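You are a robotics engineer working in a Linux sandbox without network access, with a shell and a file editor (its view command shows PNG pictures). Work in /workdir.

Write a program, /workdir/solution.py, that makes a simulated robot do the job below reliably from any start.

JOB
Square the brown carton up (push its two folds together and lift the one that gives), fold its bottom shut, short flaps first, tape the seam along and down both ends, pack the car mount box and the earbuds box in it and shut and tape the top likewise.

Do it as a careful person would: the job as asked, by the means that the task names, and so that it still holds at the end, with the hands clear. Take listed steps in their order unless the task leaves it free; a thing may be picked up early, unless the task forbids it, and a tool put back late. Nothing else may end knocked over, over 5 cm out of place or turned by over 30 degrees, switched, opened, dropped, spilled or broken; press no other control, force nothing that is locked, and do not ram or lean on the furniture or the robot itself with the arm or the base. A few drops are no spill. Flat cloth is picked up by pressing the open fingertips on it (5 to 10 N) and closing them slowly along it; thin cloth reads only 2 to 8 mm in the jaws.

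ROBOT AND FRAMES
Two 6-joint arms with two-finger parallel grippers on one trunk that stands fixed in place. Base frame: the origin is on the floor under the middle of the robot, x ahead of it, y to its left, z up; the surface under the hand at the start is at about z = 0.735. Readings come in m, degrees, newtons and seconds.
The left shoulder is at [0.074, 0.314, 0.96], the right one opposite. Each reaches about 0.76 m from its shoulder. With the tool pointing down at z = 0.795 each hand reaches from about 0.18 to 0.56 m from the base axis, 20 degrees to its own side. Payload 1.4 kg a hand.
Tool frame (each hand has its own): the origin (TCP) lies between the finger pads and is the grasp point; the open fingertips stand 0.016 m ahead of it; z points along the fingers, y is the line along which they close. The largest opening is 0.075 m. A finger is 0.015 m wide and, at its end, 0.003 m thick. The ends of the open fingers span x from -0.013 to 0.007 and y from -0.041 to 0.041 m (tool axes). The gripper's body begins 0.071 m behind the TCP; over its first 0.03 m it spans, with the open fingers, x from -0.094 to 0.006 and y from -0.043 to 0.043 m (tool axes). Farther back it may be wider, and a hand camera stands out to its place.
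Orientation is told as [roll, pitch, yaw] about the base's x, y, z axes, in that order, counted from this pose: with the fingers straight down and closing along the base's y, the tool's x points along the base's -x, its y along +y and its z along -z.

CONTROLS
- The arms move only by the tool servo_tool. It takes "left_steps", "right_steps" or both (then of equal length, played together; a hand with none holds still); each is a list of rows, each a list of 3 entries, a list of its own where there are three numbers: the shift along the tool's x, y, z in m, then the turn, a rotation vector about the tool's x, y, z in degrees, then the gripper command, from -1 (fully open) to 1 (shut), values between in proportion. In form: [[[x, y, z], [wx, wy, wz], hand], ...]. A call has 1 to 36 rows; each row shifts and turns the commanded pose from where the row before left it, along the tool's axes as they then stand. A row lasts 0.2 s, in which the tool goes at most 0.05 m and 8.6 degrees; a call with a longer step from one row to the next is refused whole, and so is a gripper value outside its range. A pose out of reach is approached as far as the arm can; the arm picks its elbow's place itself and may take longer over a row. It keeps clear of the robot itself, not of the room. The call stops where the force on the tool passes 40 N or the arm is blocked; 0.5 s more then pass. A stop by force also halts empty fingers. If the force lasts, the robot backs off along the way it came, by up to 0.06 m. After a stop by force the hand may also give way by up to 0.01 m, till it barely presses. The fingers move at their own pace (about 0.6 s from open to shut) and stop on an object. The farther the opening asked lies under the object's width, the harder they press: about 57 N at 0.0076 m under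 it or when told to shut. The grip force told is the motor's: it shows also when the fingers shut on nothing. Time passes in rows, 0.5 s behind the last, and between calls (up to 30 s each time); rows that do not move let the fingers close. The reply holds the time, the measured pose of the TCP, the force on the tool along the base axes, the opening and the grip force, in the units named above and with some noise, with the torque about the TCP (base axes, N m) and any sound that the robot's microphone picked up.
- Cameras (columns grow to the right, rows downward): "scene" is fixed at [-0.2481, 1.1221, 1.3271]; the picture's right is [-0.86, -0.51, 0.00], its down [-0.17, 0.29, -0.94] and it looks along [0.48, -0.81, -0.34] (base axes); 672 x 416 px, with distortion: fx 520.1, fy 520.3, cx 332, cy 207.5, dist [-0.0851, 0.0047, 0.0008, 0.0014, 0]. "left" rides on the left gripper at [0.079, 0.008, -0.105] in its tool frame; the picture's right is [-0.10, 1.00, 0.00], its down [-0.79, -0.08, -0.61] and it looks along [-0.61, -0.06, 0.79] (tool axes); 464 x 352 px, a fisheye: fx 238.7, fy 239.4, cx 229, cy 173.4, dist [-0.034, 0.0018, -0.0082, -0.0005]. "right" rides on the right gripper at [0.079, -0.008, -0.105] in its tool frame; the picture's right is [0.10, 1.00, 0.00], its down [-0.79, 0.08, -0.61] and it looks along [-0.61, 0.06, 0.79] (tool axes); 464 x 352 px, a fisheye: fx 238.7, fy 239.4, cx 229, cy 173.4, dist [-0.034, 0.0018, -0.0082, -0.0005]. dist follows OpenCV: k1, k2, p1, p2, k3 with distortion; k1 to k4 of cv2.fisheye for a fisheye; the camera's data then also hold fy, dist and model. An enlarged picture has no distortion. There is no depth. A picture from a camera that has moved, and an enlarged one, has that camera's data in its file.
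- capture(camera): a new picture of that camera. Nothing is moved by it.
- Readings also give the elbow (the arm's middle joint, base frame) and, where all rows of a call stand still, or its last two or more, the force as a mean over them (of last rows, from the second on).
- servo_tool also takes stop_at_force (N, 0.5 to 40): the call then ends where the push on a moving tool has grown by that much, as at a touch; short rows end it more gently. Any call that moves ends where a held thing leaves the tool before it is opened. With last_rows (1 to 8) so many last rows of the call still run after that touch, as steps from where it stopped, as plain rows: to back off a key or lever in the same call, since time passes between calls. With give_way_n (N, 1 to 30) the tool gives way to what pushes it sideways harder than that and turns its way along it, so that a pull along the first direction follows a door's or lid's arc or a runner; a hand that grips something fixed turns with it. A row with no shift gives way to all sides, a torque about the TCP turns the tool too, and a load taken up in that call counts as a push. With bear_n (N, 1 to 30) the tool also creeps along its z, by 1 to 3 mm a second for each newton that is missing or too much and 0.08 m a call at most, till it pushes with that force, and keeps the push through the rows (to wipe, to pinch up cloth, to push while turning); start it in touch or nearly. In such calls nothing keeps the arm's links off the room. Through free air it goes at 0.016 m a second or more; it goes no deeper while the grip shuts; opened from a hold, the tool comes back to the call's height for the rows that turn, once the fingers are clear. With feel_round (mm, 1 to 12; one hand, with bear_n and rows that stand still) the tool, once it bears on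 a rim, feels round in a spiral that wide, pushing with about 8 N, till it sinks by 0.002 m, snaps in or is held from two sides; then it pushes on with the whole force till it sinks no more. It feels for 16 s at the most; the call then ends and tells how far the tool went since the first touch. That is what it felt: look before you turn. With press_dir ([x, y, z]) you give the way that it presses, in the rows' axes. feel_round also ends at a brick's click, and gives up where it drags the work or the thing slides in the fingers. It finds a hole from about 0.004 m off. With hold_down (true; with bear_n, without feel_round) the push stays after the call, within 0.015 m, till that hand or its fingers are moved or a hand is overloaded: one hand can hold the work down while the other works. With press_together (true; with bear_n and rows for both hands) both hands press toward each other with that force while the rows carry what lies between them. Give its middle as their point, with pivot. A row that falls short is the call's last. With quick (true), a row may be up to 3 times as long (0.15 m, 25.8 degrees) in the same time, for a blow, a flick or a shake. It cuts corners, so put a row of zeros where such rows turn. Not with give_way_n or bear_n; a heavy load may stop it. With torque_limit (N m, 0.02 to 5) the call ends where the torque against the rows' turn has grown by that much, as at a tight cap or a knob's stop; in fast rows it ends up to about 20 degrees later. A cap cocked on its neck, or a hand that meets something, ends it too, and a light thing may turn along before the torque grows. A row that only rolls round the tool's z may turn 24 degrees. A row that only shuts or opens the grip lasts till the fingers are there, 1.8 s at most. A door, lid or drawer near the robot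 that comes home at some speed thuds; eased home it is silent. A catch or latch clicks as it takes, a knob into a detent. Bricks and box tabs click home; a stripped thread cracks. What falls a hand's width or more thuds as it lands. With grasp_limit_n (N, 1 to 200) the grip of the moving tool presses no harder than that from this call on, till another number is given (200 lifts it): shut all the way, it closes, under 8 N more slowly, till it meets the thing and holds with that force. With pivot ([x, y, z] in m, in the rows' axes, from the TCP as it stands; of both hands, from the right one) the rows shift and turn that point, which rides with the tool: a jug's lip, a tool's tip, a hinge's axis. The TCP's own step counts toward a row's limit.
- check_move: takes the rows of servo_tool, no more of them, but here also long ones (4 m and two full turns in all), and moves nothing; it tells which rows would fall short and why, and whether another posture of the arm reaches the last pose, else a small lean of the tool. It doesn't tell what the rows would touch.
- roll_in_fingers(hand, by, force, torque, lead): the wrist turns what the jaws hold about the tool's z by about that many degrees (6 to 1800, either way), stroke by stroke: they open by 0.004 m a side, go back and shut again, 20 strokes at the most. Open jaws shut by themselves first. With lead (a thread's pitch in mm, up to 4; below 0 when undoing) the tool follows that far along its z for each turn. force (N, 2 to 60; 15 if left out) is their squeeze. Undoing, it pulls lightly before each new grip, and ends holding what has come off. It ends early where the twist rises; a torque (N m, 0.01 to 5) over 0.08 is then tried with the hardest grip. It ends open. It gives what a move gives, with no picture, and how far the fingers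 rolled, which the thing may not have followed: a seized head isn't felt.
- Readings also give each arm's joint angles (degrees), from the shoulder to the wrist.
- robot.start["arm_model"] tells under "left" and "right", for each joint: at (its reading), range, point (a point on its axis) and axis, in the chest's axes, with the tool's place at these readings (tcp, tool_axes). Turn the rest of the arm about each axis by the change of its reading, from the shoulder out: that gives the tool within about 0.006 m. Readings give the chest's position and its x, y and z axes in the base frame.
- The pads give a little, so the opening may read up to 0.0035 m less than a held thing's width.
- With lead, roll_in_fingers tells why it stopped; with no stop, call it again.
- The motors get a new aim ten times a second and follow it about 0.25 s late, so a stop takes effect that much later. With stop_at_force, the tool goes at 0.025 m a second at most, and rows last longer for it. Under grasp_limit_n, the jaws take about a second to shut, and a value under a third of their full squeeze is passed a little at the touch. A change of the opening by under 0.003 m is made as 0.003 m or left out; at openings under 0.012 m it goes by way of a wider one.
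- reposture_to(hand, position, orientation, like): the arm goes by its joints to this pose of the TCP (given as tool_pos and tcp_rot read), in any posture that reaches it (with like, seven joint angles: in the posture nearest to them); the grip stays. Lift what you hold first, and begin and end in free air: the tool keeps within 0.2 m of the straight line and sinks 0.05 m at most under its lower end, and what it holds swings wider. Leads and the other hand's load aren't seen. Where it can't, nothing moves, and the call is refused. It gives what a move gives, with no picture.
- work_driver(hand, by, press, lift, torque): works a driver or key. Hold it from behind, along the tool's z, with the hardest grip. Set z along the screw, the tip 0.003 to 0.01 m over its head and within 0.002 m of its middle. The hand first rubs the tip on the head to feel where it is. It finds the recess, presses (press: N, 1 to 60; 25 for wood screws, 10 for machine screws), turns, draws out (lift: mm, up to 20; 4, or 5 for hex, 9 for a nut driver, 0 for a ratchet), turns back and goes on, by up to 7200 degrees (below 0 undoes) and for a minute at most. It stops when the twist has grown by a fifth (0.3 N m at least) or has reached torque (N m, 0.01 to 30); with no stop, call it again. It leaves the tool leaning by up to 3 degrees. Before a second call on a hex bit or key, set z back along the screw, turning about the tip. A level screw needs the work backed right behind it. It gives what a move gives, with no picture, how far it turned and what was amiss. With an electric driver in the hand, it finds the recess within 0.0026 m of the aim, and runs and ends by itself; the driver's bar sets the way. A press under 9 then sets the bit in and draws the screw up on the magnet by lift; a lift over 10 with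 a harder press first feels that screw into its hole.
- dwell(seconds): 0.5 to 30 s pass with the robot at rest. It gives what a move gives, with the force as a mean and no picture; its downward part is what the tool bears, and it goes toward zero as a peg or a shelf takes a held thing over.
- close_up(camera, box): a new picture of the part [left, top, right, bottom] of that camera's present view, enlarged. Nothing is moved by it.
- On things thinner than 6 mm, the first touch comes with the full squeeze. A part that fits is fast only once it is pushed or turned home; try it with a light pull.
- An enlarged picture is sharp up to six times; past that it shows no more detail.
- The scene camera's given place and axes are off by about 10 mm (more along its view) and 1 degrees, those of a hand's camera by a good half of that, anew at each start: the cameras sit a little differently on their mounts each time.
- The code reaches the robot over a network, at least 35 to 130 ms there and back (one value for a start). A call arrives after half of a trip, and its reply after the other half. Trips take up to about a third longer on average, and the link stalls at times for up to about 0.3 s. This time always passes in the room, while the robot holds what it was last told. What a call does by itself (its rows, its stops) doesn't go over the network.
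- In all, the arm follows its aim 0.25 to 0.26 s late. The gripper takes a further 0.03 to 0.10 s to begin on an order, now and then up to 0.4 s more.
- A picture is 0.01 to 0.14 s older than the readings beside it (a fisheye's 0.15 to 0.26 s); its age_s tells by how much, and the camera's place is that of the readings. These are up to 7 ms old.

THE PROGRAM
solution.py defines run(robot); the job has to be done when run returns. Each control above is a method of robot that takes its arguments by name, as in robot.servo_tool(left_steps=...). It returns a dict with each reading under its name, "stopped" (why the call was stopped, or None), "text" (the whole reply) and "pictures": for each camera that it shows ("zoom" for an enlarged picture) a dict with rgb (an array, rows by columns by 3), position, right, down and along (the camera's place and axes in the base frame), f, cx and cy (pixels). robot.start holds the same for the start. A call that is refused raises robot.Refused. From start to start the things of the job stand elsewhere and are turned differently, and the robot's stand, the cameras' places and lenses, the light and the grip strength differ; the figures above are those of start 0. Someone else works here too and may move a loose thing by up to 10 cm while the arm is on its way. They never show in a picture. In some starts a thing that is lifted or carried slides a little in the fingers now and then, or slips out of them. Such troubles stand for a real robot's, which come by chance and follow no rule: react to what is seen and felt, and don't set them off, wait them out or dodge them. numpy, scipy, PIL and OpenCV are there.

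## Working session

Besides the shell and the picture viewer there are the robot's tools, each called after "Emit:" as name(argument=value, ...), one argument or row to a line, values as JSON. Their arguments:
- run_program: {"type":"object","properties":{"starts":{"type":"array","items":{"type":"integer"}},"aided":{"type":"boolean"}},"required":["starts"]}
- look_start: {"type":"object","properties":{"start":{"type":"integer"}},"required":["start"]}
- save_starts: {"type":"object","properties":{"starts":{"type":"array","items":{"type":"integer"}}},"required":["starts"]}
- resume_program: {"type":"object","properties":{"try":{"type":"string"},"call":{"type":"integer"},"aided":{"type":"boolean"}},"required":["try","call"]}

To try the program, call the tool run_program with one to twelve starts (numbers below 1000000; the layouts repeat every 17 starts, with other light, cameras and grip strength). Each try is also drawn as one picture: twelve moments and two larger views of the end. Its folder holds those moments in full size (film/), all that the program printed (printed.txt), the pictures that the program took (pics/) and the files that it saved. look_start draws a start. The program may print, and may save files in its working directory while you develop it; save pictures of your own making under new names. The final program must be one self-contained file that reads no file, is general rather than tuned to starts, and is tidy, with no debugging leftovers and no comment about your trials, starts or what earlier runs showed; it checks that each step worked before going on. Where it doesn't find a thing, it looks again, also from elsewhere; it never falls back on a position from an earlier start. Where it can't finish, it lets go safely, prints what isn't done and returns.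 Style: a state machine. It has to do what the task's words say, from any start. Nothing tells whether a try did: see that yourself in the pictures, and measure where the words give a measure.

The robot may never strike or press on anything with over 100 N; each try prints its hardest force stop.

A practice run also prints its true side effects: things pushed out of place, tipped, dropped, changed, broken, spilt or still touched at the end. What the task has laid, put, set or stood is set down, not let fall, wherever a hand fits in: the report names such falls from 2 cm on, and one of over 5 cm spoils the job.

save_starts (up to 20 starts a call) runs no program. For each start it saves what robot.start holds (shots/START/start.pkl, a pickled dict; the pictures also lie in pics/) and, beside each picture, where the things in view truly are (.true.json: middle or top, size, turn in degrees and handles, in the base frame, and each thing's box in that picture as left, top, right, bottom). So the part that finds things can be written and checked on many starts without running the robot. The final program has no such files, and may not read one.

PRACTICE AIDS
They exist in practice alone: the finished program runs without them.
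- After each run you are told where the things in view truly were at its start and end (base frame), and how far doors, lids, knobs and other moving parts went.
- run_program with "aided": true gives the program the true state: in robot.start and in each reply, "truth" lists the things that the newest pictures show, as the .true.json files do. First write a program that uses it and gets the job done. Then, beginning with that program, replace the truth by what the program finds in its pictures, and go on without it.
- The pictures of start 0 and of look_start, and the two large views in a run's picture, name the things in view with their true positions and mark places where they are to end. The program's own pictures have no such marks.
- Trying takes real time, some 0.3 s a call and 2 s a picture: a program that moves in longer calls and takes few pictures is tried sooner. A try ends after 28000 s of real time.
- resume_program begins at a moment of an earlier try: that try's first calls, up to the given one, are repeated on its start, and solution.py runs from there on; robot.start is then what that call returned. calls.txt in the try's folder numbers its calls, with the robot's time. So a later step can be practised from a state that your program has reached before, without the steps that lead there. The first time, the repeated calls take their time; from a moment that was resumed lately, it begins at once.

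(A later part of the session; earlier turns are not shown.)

View /workdir/v/m.png

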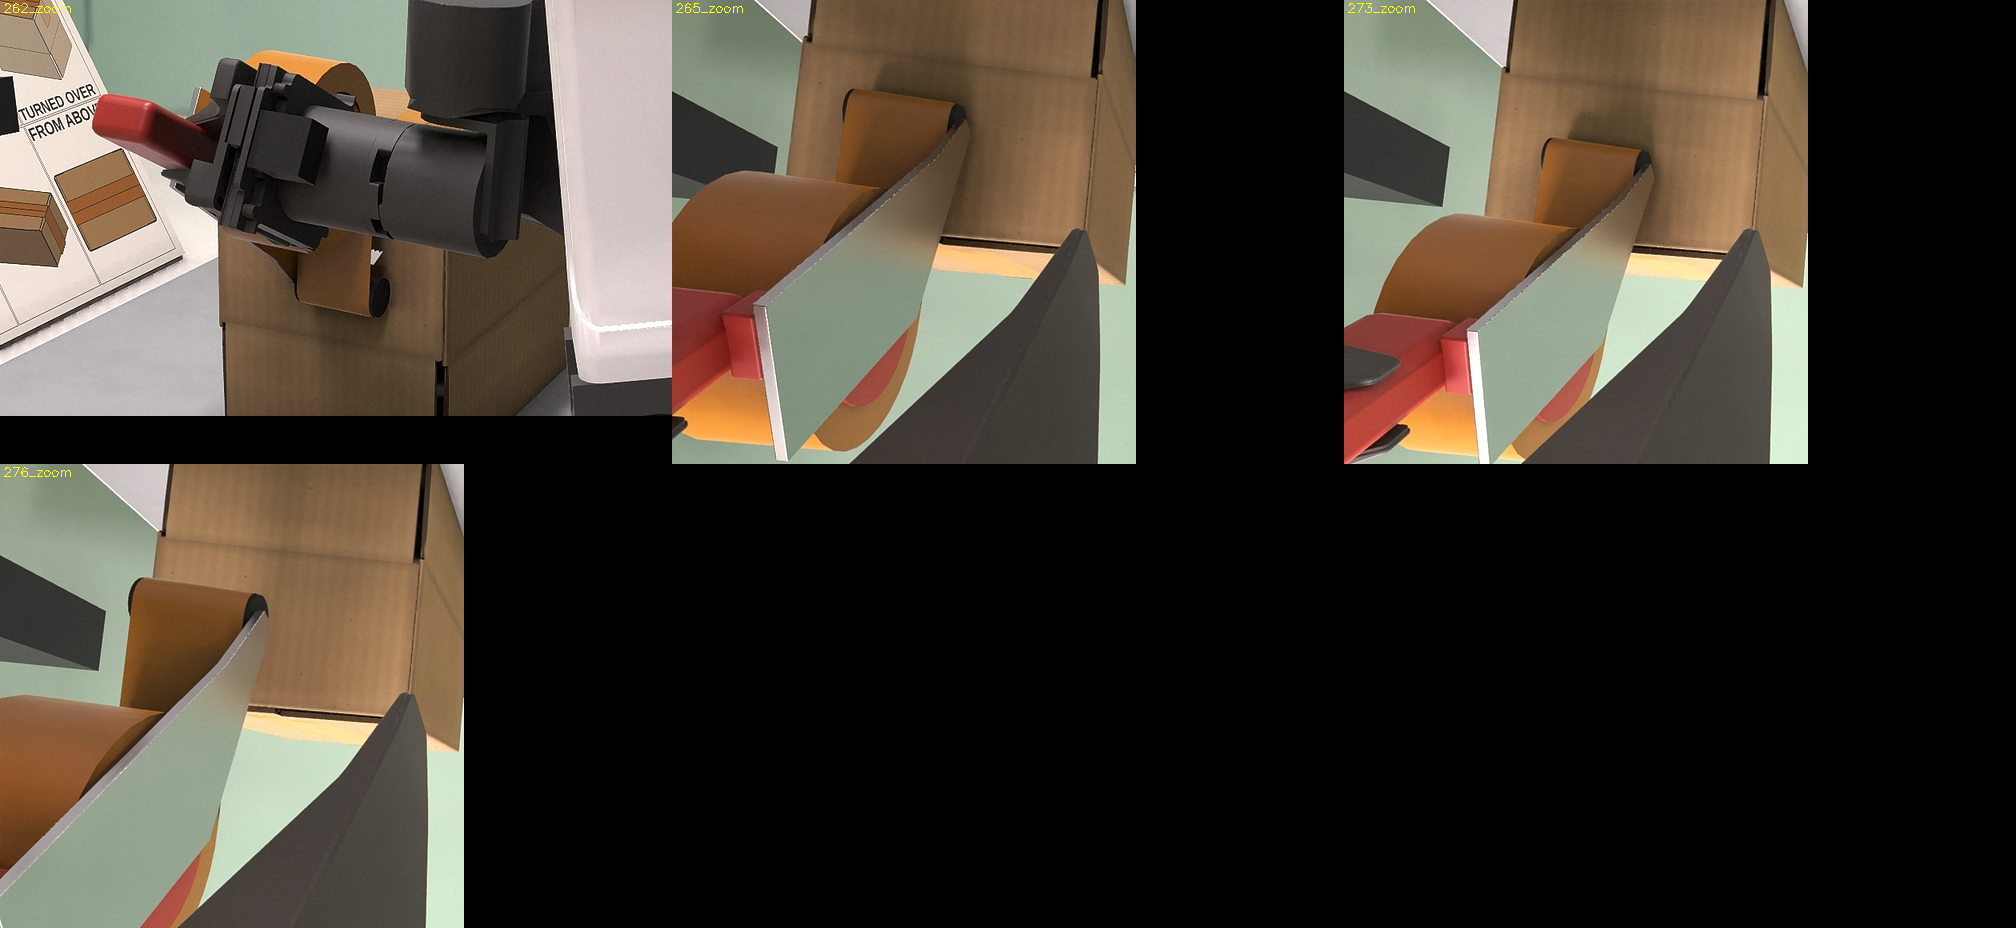

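```bash
cd /workdir; ls; wc -l p/* src/*
```

```text
__pycache__
mk.sh
mock
mont.py
p
pics
runs
shots
solution.py
src
start0
v
   77 p/00_base.py
  202 p/10_arm.py
   87 p/dev.py
    8 src/e1.py
   13 src/e10.py
   13 src/e11.py
   14 src/e12.py
   37 src/e13.py
   42 src/e14.py
   40 src/e15.py
   17 src/e16.py
   20 src/e17.py
   19 src/e18.py
   12 src/e19.py
   14 src/e2.py
   46 src/e20.py
   14 src/e21.py
   46 src/e22.py
   34 src/e23.py
   36 src/e24.py
   52 src/e25.py
   33 src/e26.py
   15 src/e3.py
   45 src/e4.py
   41 src/e5.py
   18 src/e6.py
   15 src/e7.py
   20 src/e8.py
   13 src/e9.py
   17 src/fit2.py
   26 src/fitk.py
   15 src/s2.py
   19 src/s3.py
    8 src/s4.py
   17 src/s5.py
   42 src/search.py
    8 src/t1.py
   27 src/tape0.py
   24 src/tape1.py
  202 src/x_lib.py
 1448 total
```

```bash
cd /workdir; cat p/00_base.py p/10_arm.py p/dev.py mk.sh
```

```text
"""Squares a flat carton up, tapes its bottom, packs two boxes in it and tapes its top."""
import itertools
from collections import namedtuple

import cv2
import numpy as np
from scipy import ndimage, optimize
from scipy.spatial.transform import Rotation


# ---------------------------------------------------------------- geometry (m, degrees)

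def vec(*values):
    return np.array(values, float)


X, Y, UP, ZERO = vec(1, 0, 0), vec(0, 1, 0), vec(0, 0, 1), vec(0, 0, 0)
TOOL_DOWN = np.diag([-1.0, 1.0, -1.0])


def sin(angle):
    return np.sin(np.radians(angle))


def cos(angle):
    return np.cos(np.radians(angle))


def atan2(y, x):
    return np.degrees(np.arctan2(y, x))


def wrap(angle, period=360):
    return (angle + period / 2) % period - period / 2


def norm(v):
    return float(np.linalg.norm(v))


def unit(v):
    return np.asarray(v, float) / norm(v)


def cross(a, b):
    return vec(a[1] * b[2] - a[2] * b[1], a[2] * b[0] - a[0] * b[2], a[0] * b[1] - a[1] * b[0])


def level(v):
    return v * vec(1, 1, 0)


def heading(angle):
    return vec(cos(angle), sin(angle), 0)


def turn(rotvec):
    return cv2.Rodrigues(np.radians(np.asarray(rotvec, float)))[0]


def rotvec(R):
    return np.degrees(Rotation.from_matrix(R).as_rotvec())


def rpy(roll, pitch, yaw):
    return turn(UP * yaw) @ turn(Y * pitch) @ turn(X * roll) @ TOOL_DOWN


def angles(R):
    return Rotation.from_matrix(R @ TOOL_DOWN).as_euler('xyz', degrees=True)


def frame(z, x=None, y=None):
    """Axes with the given z, and x or y as near as can be to the one given."""
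    z = unit(z)
    x = unit(x - z * (x @ z)) if y is None else unit(cross(y, z))
    return np.stack([x, cross(z, x), z], 1)


# ---------------------------------------------------------------- the arms

JOINT_LOW, JOINT_HIGH = vec(-148, -88, 24, -88, 2, -118), vec(173, 118, 175, 88, 178, 118)
STIFFNESS = vec(80, 80, 80, 10, 10, 10)          # N m / rad
DEAD_BAND = vec(.25, .55, .6, .55, .53, .4)     # degrees of command that friction swallows
LOAD_FRICTION = 0.05                             # and this share of the load's deflection
DROOP = vec(0, .28, .05, -.1, 0, 0)
TIP = vec(0, 0, .016)
OPEN, SHUT = -1.0, 1.0

# A place for the point `at` of the tool, which pushes on the world with `push` when it is there.
Goal = namedtuple('Goal', 'p R grip push at', defaults=(None, ZERO, TIP))


class Trouble(Exception):
    """A step did not come out as it should."""


def gap(width):
    """The gripper command for an opening."""
    return float(np.clip(1 - 2 * width / .075, OPEN, SHUT))


class Arm:
    """One soft arm. It plans in true joint angles and adds what load, push and friction take."""

    def __init__(self, name, reply):
        self.name = name
        self.side = 1.0 if name == 'left' else -1.0
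        self.shoulder = vec(.06, .3 * self.side, .96)
        self.offset = np.zeros(6)       # true joint angles less those read
        self.trim = np.zeros(6)
        self.lag = np.zeros(6)
        self.weight, self.weight_at = 0.0, ZERO
        self.grip = OPEN
        self.read(reply)
        self.resync()

    def chain(self, q):
        """The TCP's pose, and a point on each joint's axis and that axis."""
        links = ((-self.side * UP, 0, vec(.02, 0, 0)), (Y, 0, vec(0, 0, .264)),
                 (Y, -90, vec(.245, 0, .06)), (Y, -90, vec(0, 0, -.074)),
                 (self.side * X, -90, ZERO), (self.side * UP, 0, vec(-.044, 0, -.1663)))
        p, R, points, axes = self.shoulder, np.eye(3), [], []
        for angle, (axis, zero, link) in zip(q, links):
            points.append(p)
            axes.append(R @ axis)
            R = R @ turn(axis * (angle + zero))
            p = p + R @ link
        return p, R @ TOOL_DOWN, np.array(points), np.array(axes)

    def fk(self, q):
        return self.chain(q)[:2]

    def ik(self, p, R):
        """Joint angles for a pose of the TCP, and the degrees left to the nearest limit."""
        wrist = p + R @ vec(-.044, 0, -.1663) - self.shoulder
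        azimuth = atan2(wrist[1], wrist[0])
        local = turn(-UP * azimuth) @ R
        pitch = atan2(-local[0, 2], -local[2, 2])
        roll = np.degrees(np.arcsin(np.clip(local[1, 2], -1, 1)))
        rest = (turn(Y * pitch) @ turn(X * roll)).T @ local @ TOOL_DOWN
        out, up = np.hypot(*wrist[:2]) - .02 + .074 * sin(pitch), wrist[2] + .074 * cos(pitch)
        upper, fore = .264, np.hypot(.245, .06)
        stretch = (out ** 2 + up ** 2 - upper ** 2 - fore ** 2) / (2 * upper * fore)
        bend = np.degrees(np.arccos(np.clip(stretch, -1, 1)))
        q2 = atan2(out, up) - atan2(fore * sin(bend), upper + fore * cos(bend))
        q3 = bend + atan2(.06, .245)
        q = vec(-self.side * azimuth, q2, q3, wrap(pitch + 180 - q2 - q3), 90 + self.side * roll,
                self.side * atan2(rest[1, 0], rest[0, 0]))
        elbow = bend - 12 if stretch < 1 else -12 - 100 * (stretch - 1)
        return q, min((q - JOINT_LOW).min(), (JOINT_HIGH - q).min(), elbow)

    def joints(self, goal):
        return self.ik(goal.p - goal.R @ goal.at, goal.R)[0]

    def deflection(self, q, force, at):
        """Degrees by which each joint's command must lead for the point `at` to exert a force."""
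        p, R, points, axes = self.chain(q)
        return np.degrees(np.cross(axes, p + R @ at - points) @ force / STIFFNESS)

    def read(self, reply):
        self.read_pose = np.array(reply[self.name + '_tool_pos']), rpy(*reply[self.name + '_tcp_rot'])
        self.read_joints = self.ik(*self.read_pose)[0]
        self.opening = reply[self.name + '_opening']
        self.force = np.array(reply[self.name + '_wrist_force'])

    def pose(self, at=TIP):
        """Where the point `at` of the tool has got to, and the tool's axes."""
        p, R = self.fk(self.read_joints + self.offset)
        return p + R @ at, R

    def resync(self):
        """After a stop the robot's commanded pose is the measured one."""
        self.command = self.read_pose
        self.q = self.read_joints + self.offset
        self.lead = np.zeros(6)

    def row(self, q, lead, grip):
        """The servo row to the joint angles q, with `lead` more for a push."""
        self.lag = np.clip(self.lag + (q + lead - self.q - self.lead) / .4, -1, 1)
        self.q, self.lead, self.grip = q, lead, grip
        bent = lead + self.deflection(q, UP * self.weight, self.weight_at)
        aim = q - self.offset - DROOP + self.trim + bent
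        band = DEAD_BAND + LOAD_FRICTION * abs(bent)
        band[1] += .9 * max(0, sin(q[1]))
        aim += self.lag * band
        p, R = self.fk(np.clip(aim, JOINT_LOW + 1.5, JOINT_HIGH - 1.5))
        p0, R0 = self.command
        shift, spin = R0.T @ (p - p0), rotvec(R0.T @ R)
        share = 1 / max(1, norm(shift) / .049, norm(spin) / 8.4)
        self.command = p0 + R0 @ shift * share, R0 @ turn(spin * share)
        return [(shift * share).tolist(), (spin * share).tolist(), float(grip)]

    def leg(self, q0, goal, shares, by_joints):
        """Joint angles along a straight line to the goal, in space or in the joints."""
        if by_joints:
            q1 = self.joints(goal)
            return [q0 + (q1 - q0) * s for s in shares]
        p, R = self.fk(q0)
        p, spin = p + R @ goal.at, rotvec(R.T @ goal.R)
        return [self.joints(goal._replace(p=p + (goal.p - p) * s, R=R @ turn(spin * s)))
                for s in shares]

    def duration(self, q0, lead0, goal, by_joints, speed):
        """Rows that a leg takes at a speed in m/s."""
        poses = [self.fk(q) for q in self.leg(q0, goal, np.linspace(0, 1, 5), by_joints)]
        far = sum(norm(b[0] + b[1] @ goal.at - a[0] - a[1] @ goal.at) for a, b in zip(poses, poses[1:]))
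        tcp = sum(norm(b[0] - a[0]) for a, b in zip(poses, poses[1:]))
        spin = sum(norm(rotvec(a[1].T @ b[1])) for a, b in zip(poses, poses[1:]))
        lead = self.deflection(self.joints(goal), goal.push, goal.at)
        return int(np.ceil(max(1, far / speed / .2, tcp / .04, spin / min(7.5, 3 + speed * 40),
                               abs(lead - lead0).max() / 3.5)))


class Body:
    """Both arms, moved together through lists of goals."""

    def __init__(self, robot):
        self.robot = robot
        self.left, self.right = self.arms = Arm('left', robot.start), Arm('right', robot.start)
        self.time, self.sounds = 0.0, ''

    def note(self, reply):
        self.time = reply.get('time_s', self.time)
        self.sounds += str(reply.get('heard', ''))
        for arm in self.arms:
            if arm.name + '_tool_pos' in reply:
                arm.read(reply)
        return reply

    def play(self, plans, **options):
        """Runs (joints, lead, grip) points; returns False if the robot stopped short."""
        for first in range(0, len(next(iter(plans.values()))), 36):
            rows = {arm.name + '_steps': [arm.row(*point) for point in plan[first:first + 36]]
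                    for arm, plan in plans.items()}
            reply = self.note(self.robot.servo_tool(**rows, **options))
            short = [arm for arm in plans if reply['stopped'] or f'\n{arm.name} hand' in '\n' + reply['text']]
            for arm in short:
                arm.resync()
            if short:
                return False
        return True

    def anchor(self, arm):
        """In free air: makes the robot's commanded pose the one that is on record here."""
        p, R = arm.command
        q = arm.ik(p, R)[0]
        self.note(self.robot.reposture_to(hand=arm.name, position=p.tolist(), orientation=angles(R).tolist(),
                                          like=np.insert(q, 2, 0).tolist()))

    def move(self, routes, speed=.15, by_joints=False, **options):
        """routes: for each arm a goal or a list of them; the arms pass their goals in step."""
        routes = {arm: [route] if isinstance(route, Goal) else route for arm, route in routes.items()}
        plans = {arm: [(arm.q, arm.lead, arm.grip)] for arm in routes}
        for k in range(max(map(len, routes.values()))):
            goals = {arm: route[min(k, len(route) - 1)] for arm, route in routes.items()}
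            count = max(arm.duration(*plans[arm][-1][:2], goal, by_joints, speed)
                        for arm, goal in goals.items())
            shares = np.arange(1, count + 1) / count
            for arm, goal in goals.items():
                q0, lead0, grip = plans[arm][-1]
                path = arm.leg(q0, goal, shares, by_joints)
                lead = arm.deflection(path[-1], goal.push, goal.at)
                grip = grip if goal.grip is None else goal.grip
                plans[arm] += [(q, lead0 + (lead - lead0) * s, grip) for q, s in zip(path, shares)]
        return self.play({arm: plan[1:] for arm, plan in plans.items()}, **options)

    def settle(self, *arms):
        """In free air: takes out what is left between the planned and the reached angles."""
        for arm in arms:
            error = arm.q - arm.read_joints - arm.offset
            arm.trim = np.clip(arm.trim + .7 * error, -4, 4)
        self.play({arm: [(arm.q, arm.lead, arm.grip)] for arm in arms})

    def grip(self, arm, grip, rows=4, **options):
        self.play({arm: [(arm.q, arm.lead, grip)] * rows}, **options)

    def wait(self, seconds):
        self.note(self.robot.dwell(seconds=seconds))


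# ---------------------------------------------------------------- DEV ONLY
import pickle, base64, time as _time
np.set_printoptions(precision=3, suppress=True, linewidth=220)
TRUTH = {}
def to_rpy(R): return Rotation.from_matrix(R @ TOOL_DOWN).as_euler('xyz', degrees=True)
_note = Body.note
def _dev_note(self, reply):
    _note(self, reply); self.last = reply
    if 'truth' in reply:
        self.fresh = {t['name'].replace('brown carton ', ''): t for t in reply['truth'] or []}; TRUTH.update(self.fresh)
    if reply.get('heard'): print('HEARD', self.time, reply['heard'])
    if reply.get('stopped'): print('STOPPED', self.time, reply['stopped'])
    odd = [l for l in reply['text'].split('\n') if not l.startswith(('left_', 'right_', 'time_s', 'chest', 'heard', 'left joints allow', 'right joints allow', 'truth', 'stops so far', 'stopped'))]
    if odd and 'pictures' not in reply or odd and not reply['pictures']: print('TEXT', self.time, odd)
    return reply
Body.note = _dev_note
_joints = Arm.joints
_warned = set()
def _dev_joints(self, goal):
    q, m = self.ik(goal.p - goal.R @ goal.at, goal.R)
    key = (self.name, *np.round(goal.p / .04))
    if m < 2 and key not in _warned: _warned.add(key); print('!! reach', self.name, goal.p, to_rpy(goal.R).round(), q.round(), round(m, 1))
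    return q
Arm.joints = _dev_joints
_play = Body.play
def _dev_play(self, plans, **o):
    ok = _play(self, plans, **o)
    if type(self.robot).__name__ != 'Mock':
        open('state.txt', 'a').write(repr((self.time, {a.name: base64.b64encode(pickle.dumps(a.__dict__)).decode() for a in self.arms})) + '\n')
    return ok
Body.play = _dev_play
def restore(body):
    body.note(body.robot.start)
    for t, d in globals().get('STATES', []):
        if t <= body.time + .01:
            for a in body.arms: a.__dict__.update(pickle.loads(base64.b64decode(d[a.name])))
    for L in globals().get('RESUME', []):
        if all(np.allclose(L[a.name]['tool_pos'], a.read_pose[0], atol=.002) for a in body.arms):
            for a in body.arms: a.command = (np.array(L[a.name]['cmd']), rpy(*L[a.name]['rot'])); a.grip = L[a.name]['g']
    body.note(body.robot.start)
def cap(b, c='scene'): return b.note(b.robot.capture(camera=c))['pictures'][c]
def pin_project(cam, P):
    P = np.atleast_2d(P) - cam['position']
    x, y, z = P @ cam['right'], P @ cam['down'], P @ cam['along']
    d = cam.get('dist'); fy = cam.get('fy', cam['f'])
    if d is None: a, b = x/z, y/z
    elif cam['model'] == 'fisheye':
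        r = np.hypot(x, y) + 1e-12; t = np.arctan2(r, z); t2 = t*t
        k = t*(1+t2*(d[0]+t2*(d[1]+t2*(d[2]+t2*d[3]))))/r; a, b = x*k, y*k
    else:
        x, y = x/z, y/z; r2 = x*x+y*y; k = 1+r2*(d[0]+r2*(d[1]+r2*d[4]))
        a = x*k+2*d[2]*x*y+d[3]*(r2+2*x*x); b = y*k+d[2]*(r2+2*y*y)+2*d[3]*x*y
    return np.stack([cam['cx']+cam['f']*a, cam['cy']+fy*b], -1)
def zoom_at(b, cam, P, half=60):
    c = cap(b, cam); u, v = pin_project(c, P)[0]; H, W = c['rgb'].shape[:2]
    u = np.clip(u, half, W-half); v = np.clip(v, half, H-half)
    return b.note(b.robot.close_up(camera=cam, box=[int(x) for x in (u-half, v-half, u+half, v+half)]))
def true_carton(b):
    """centre, axes (x left->right, y toward top, z front->back), wall angle, flaps"""
    if type(b.robot).__name__ == 'Mock':
        p, R = b.robot.body('carton'); a = b.robot.d.joint('right wall').qpos[0]
        return p + R @ vec(0.075*np.cos(a), 0, 0.075*np.sin(a)), R, np.degrees(a), {}
    if 'brown carton' not in b.fresh or sum('wall' in k or 'flap' in k for k in b.fresh) < 3: cap(b)
    T = b.fresh
    if 'brown carton' not in T: return None
    a = next((T[k]['now'] if k != 'back wall' else 180-T[k]['now'] for k in ('right wall','left wall','back wall') if k in T), 90)
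    d = 0.0765*vec(cos(a), 0, sin(a))
    mid = {'front': -d, 'back': d, 'left': vec(-.112,0,0), 'right': vec(.112,0,0)}
    M, P = [mid['front']], [T['brown carton']['centre']]
    for w, c in mid.items():
        if w+' wall' in T: M.append(c); P.append(T[w+' wall']['centre'])
        for e, sg in (('top', 1), ('bottom', -1)):
            if f'{w} {e} flap' in T: M.append(c + vec(0, sg*(.051 if w in ('front','back') else .047), 0)); P.append(T[f'{w} {e} flap']['pivot'])
    M, P = np.array(M), np.array(P)
    R = Rotation.align_vectors(P-P.mean(0), M-M.mean(0))[0].as_matrix()
    ab = lambda n: ''.join(w[0] for w in n.split()[:2]) if not n.startswith('back') else 'k'+n.split()[1][0]
    return P.mean(0) - R @ M.mean(0), R, a, {ab(n): round(t['now']) for n, t in sorted(T.items()) if 'flap' in n and abs(t['now']) > .9}
def st(b, tag=''):
    c, R, a, f = true_carton(b)
    print(tag, 't=%.0f' % b.time, 'c', c, 'x', R[:,0].round(2), 'top', R[:,1].round(2), 'wall %.0f' % a, f)
    return c, R, a
def show(b, tag, *arms):
    for a in arms or b.arms:
        p, R = a.pose(); p1, R1 = a.fk(a.q)
        print(tag, 't=%.1f' % b.time, a.name[0], 'tip', p, 'rpy', to_rpy(R).round(), 'err', ((p - p1 - R1 @ TIP)*1000).round(), 'F', a.force, 'o', a.opening, 'q', a.read_joints.round())
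#!/bin/bash
# mk.sh "script ..." [run prefix whose saved state is restored]
cd /workdir; cat p/[0-9]*.py p/dev.py > solution.py
if [ -n "$2" ]; then
  f=$(find runs/$2* -name state.txt | head -1); g=$(find runs/$2* -name log.txt | head -1)
  if [ -n "$f" ]; then python3 - $f ${3:-1e9} >> solution.py <<'P'
import sys
L=[eval(l) for l in open(sys.argv[1])]; L=[x for x in L if x[0]<=float(sys.argv[2])+.01]
print('STATES=',repr(L[-1:]))
P
  else (echo "RESUME=["; sed 's/$/,/' $g; echo "]") >> solution.py; fi
fi
cat $1 >> solution.py; python3 -m py_compile solution.py
```

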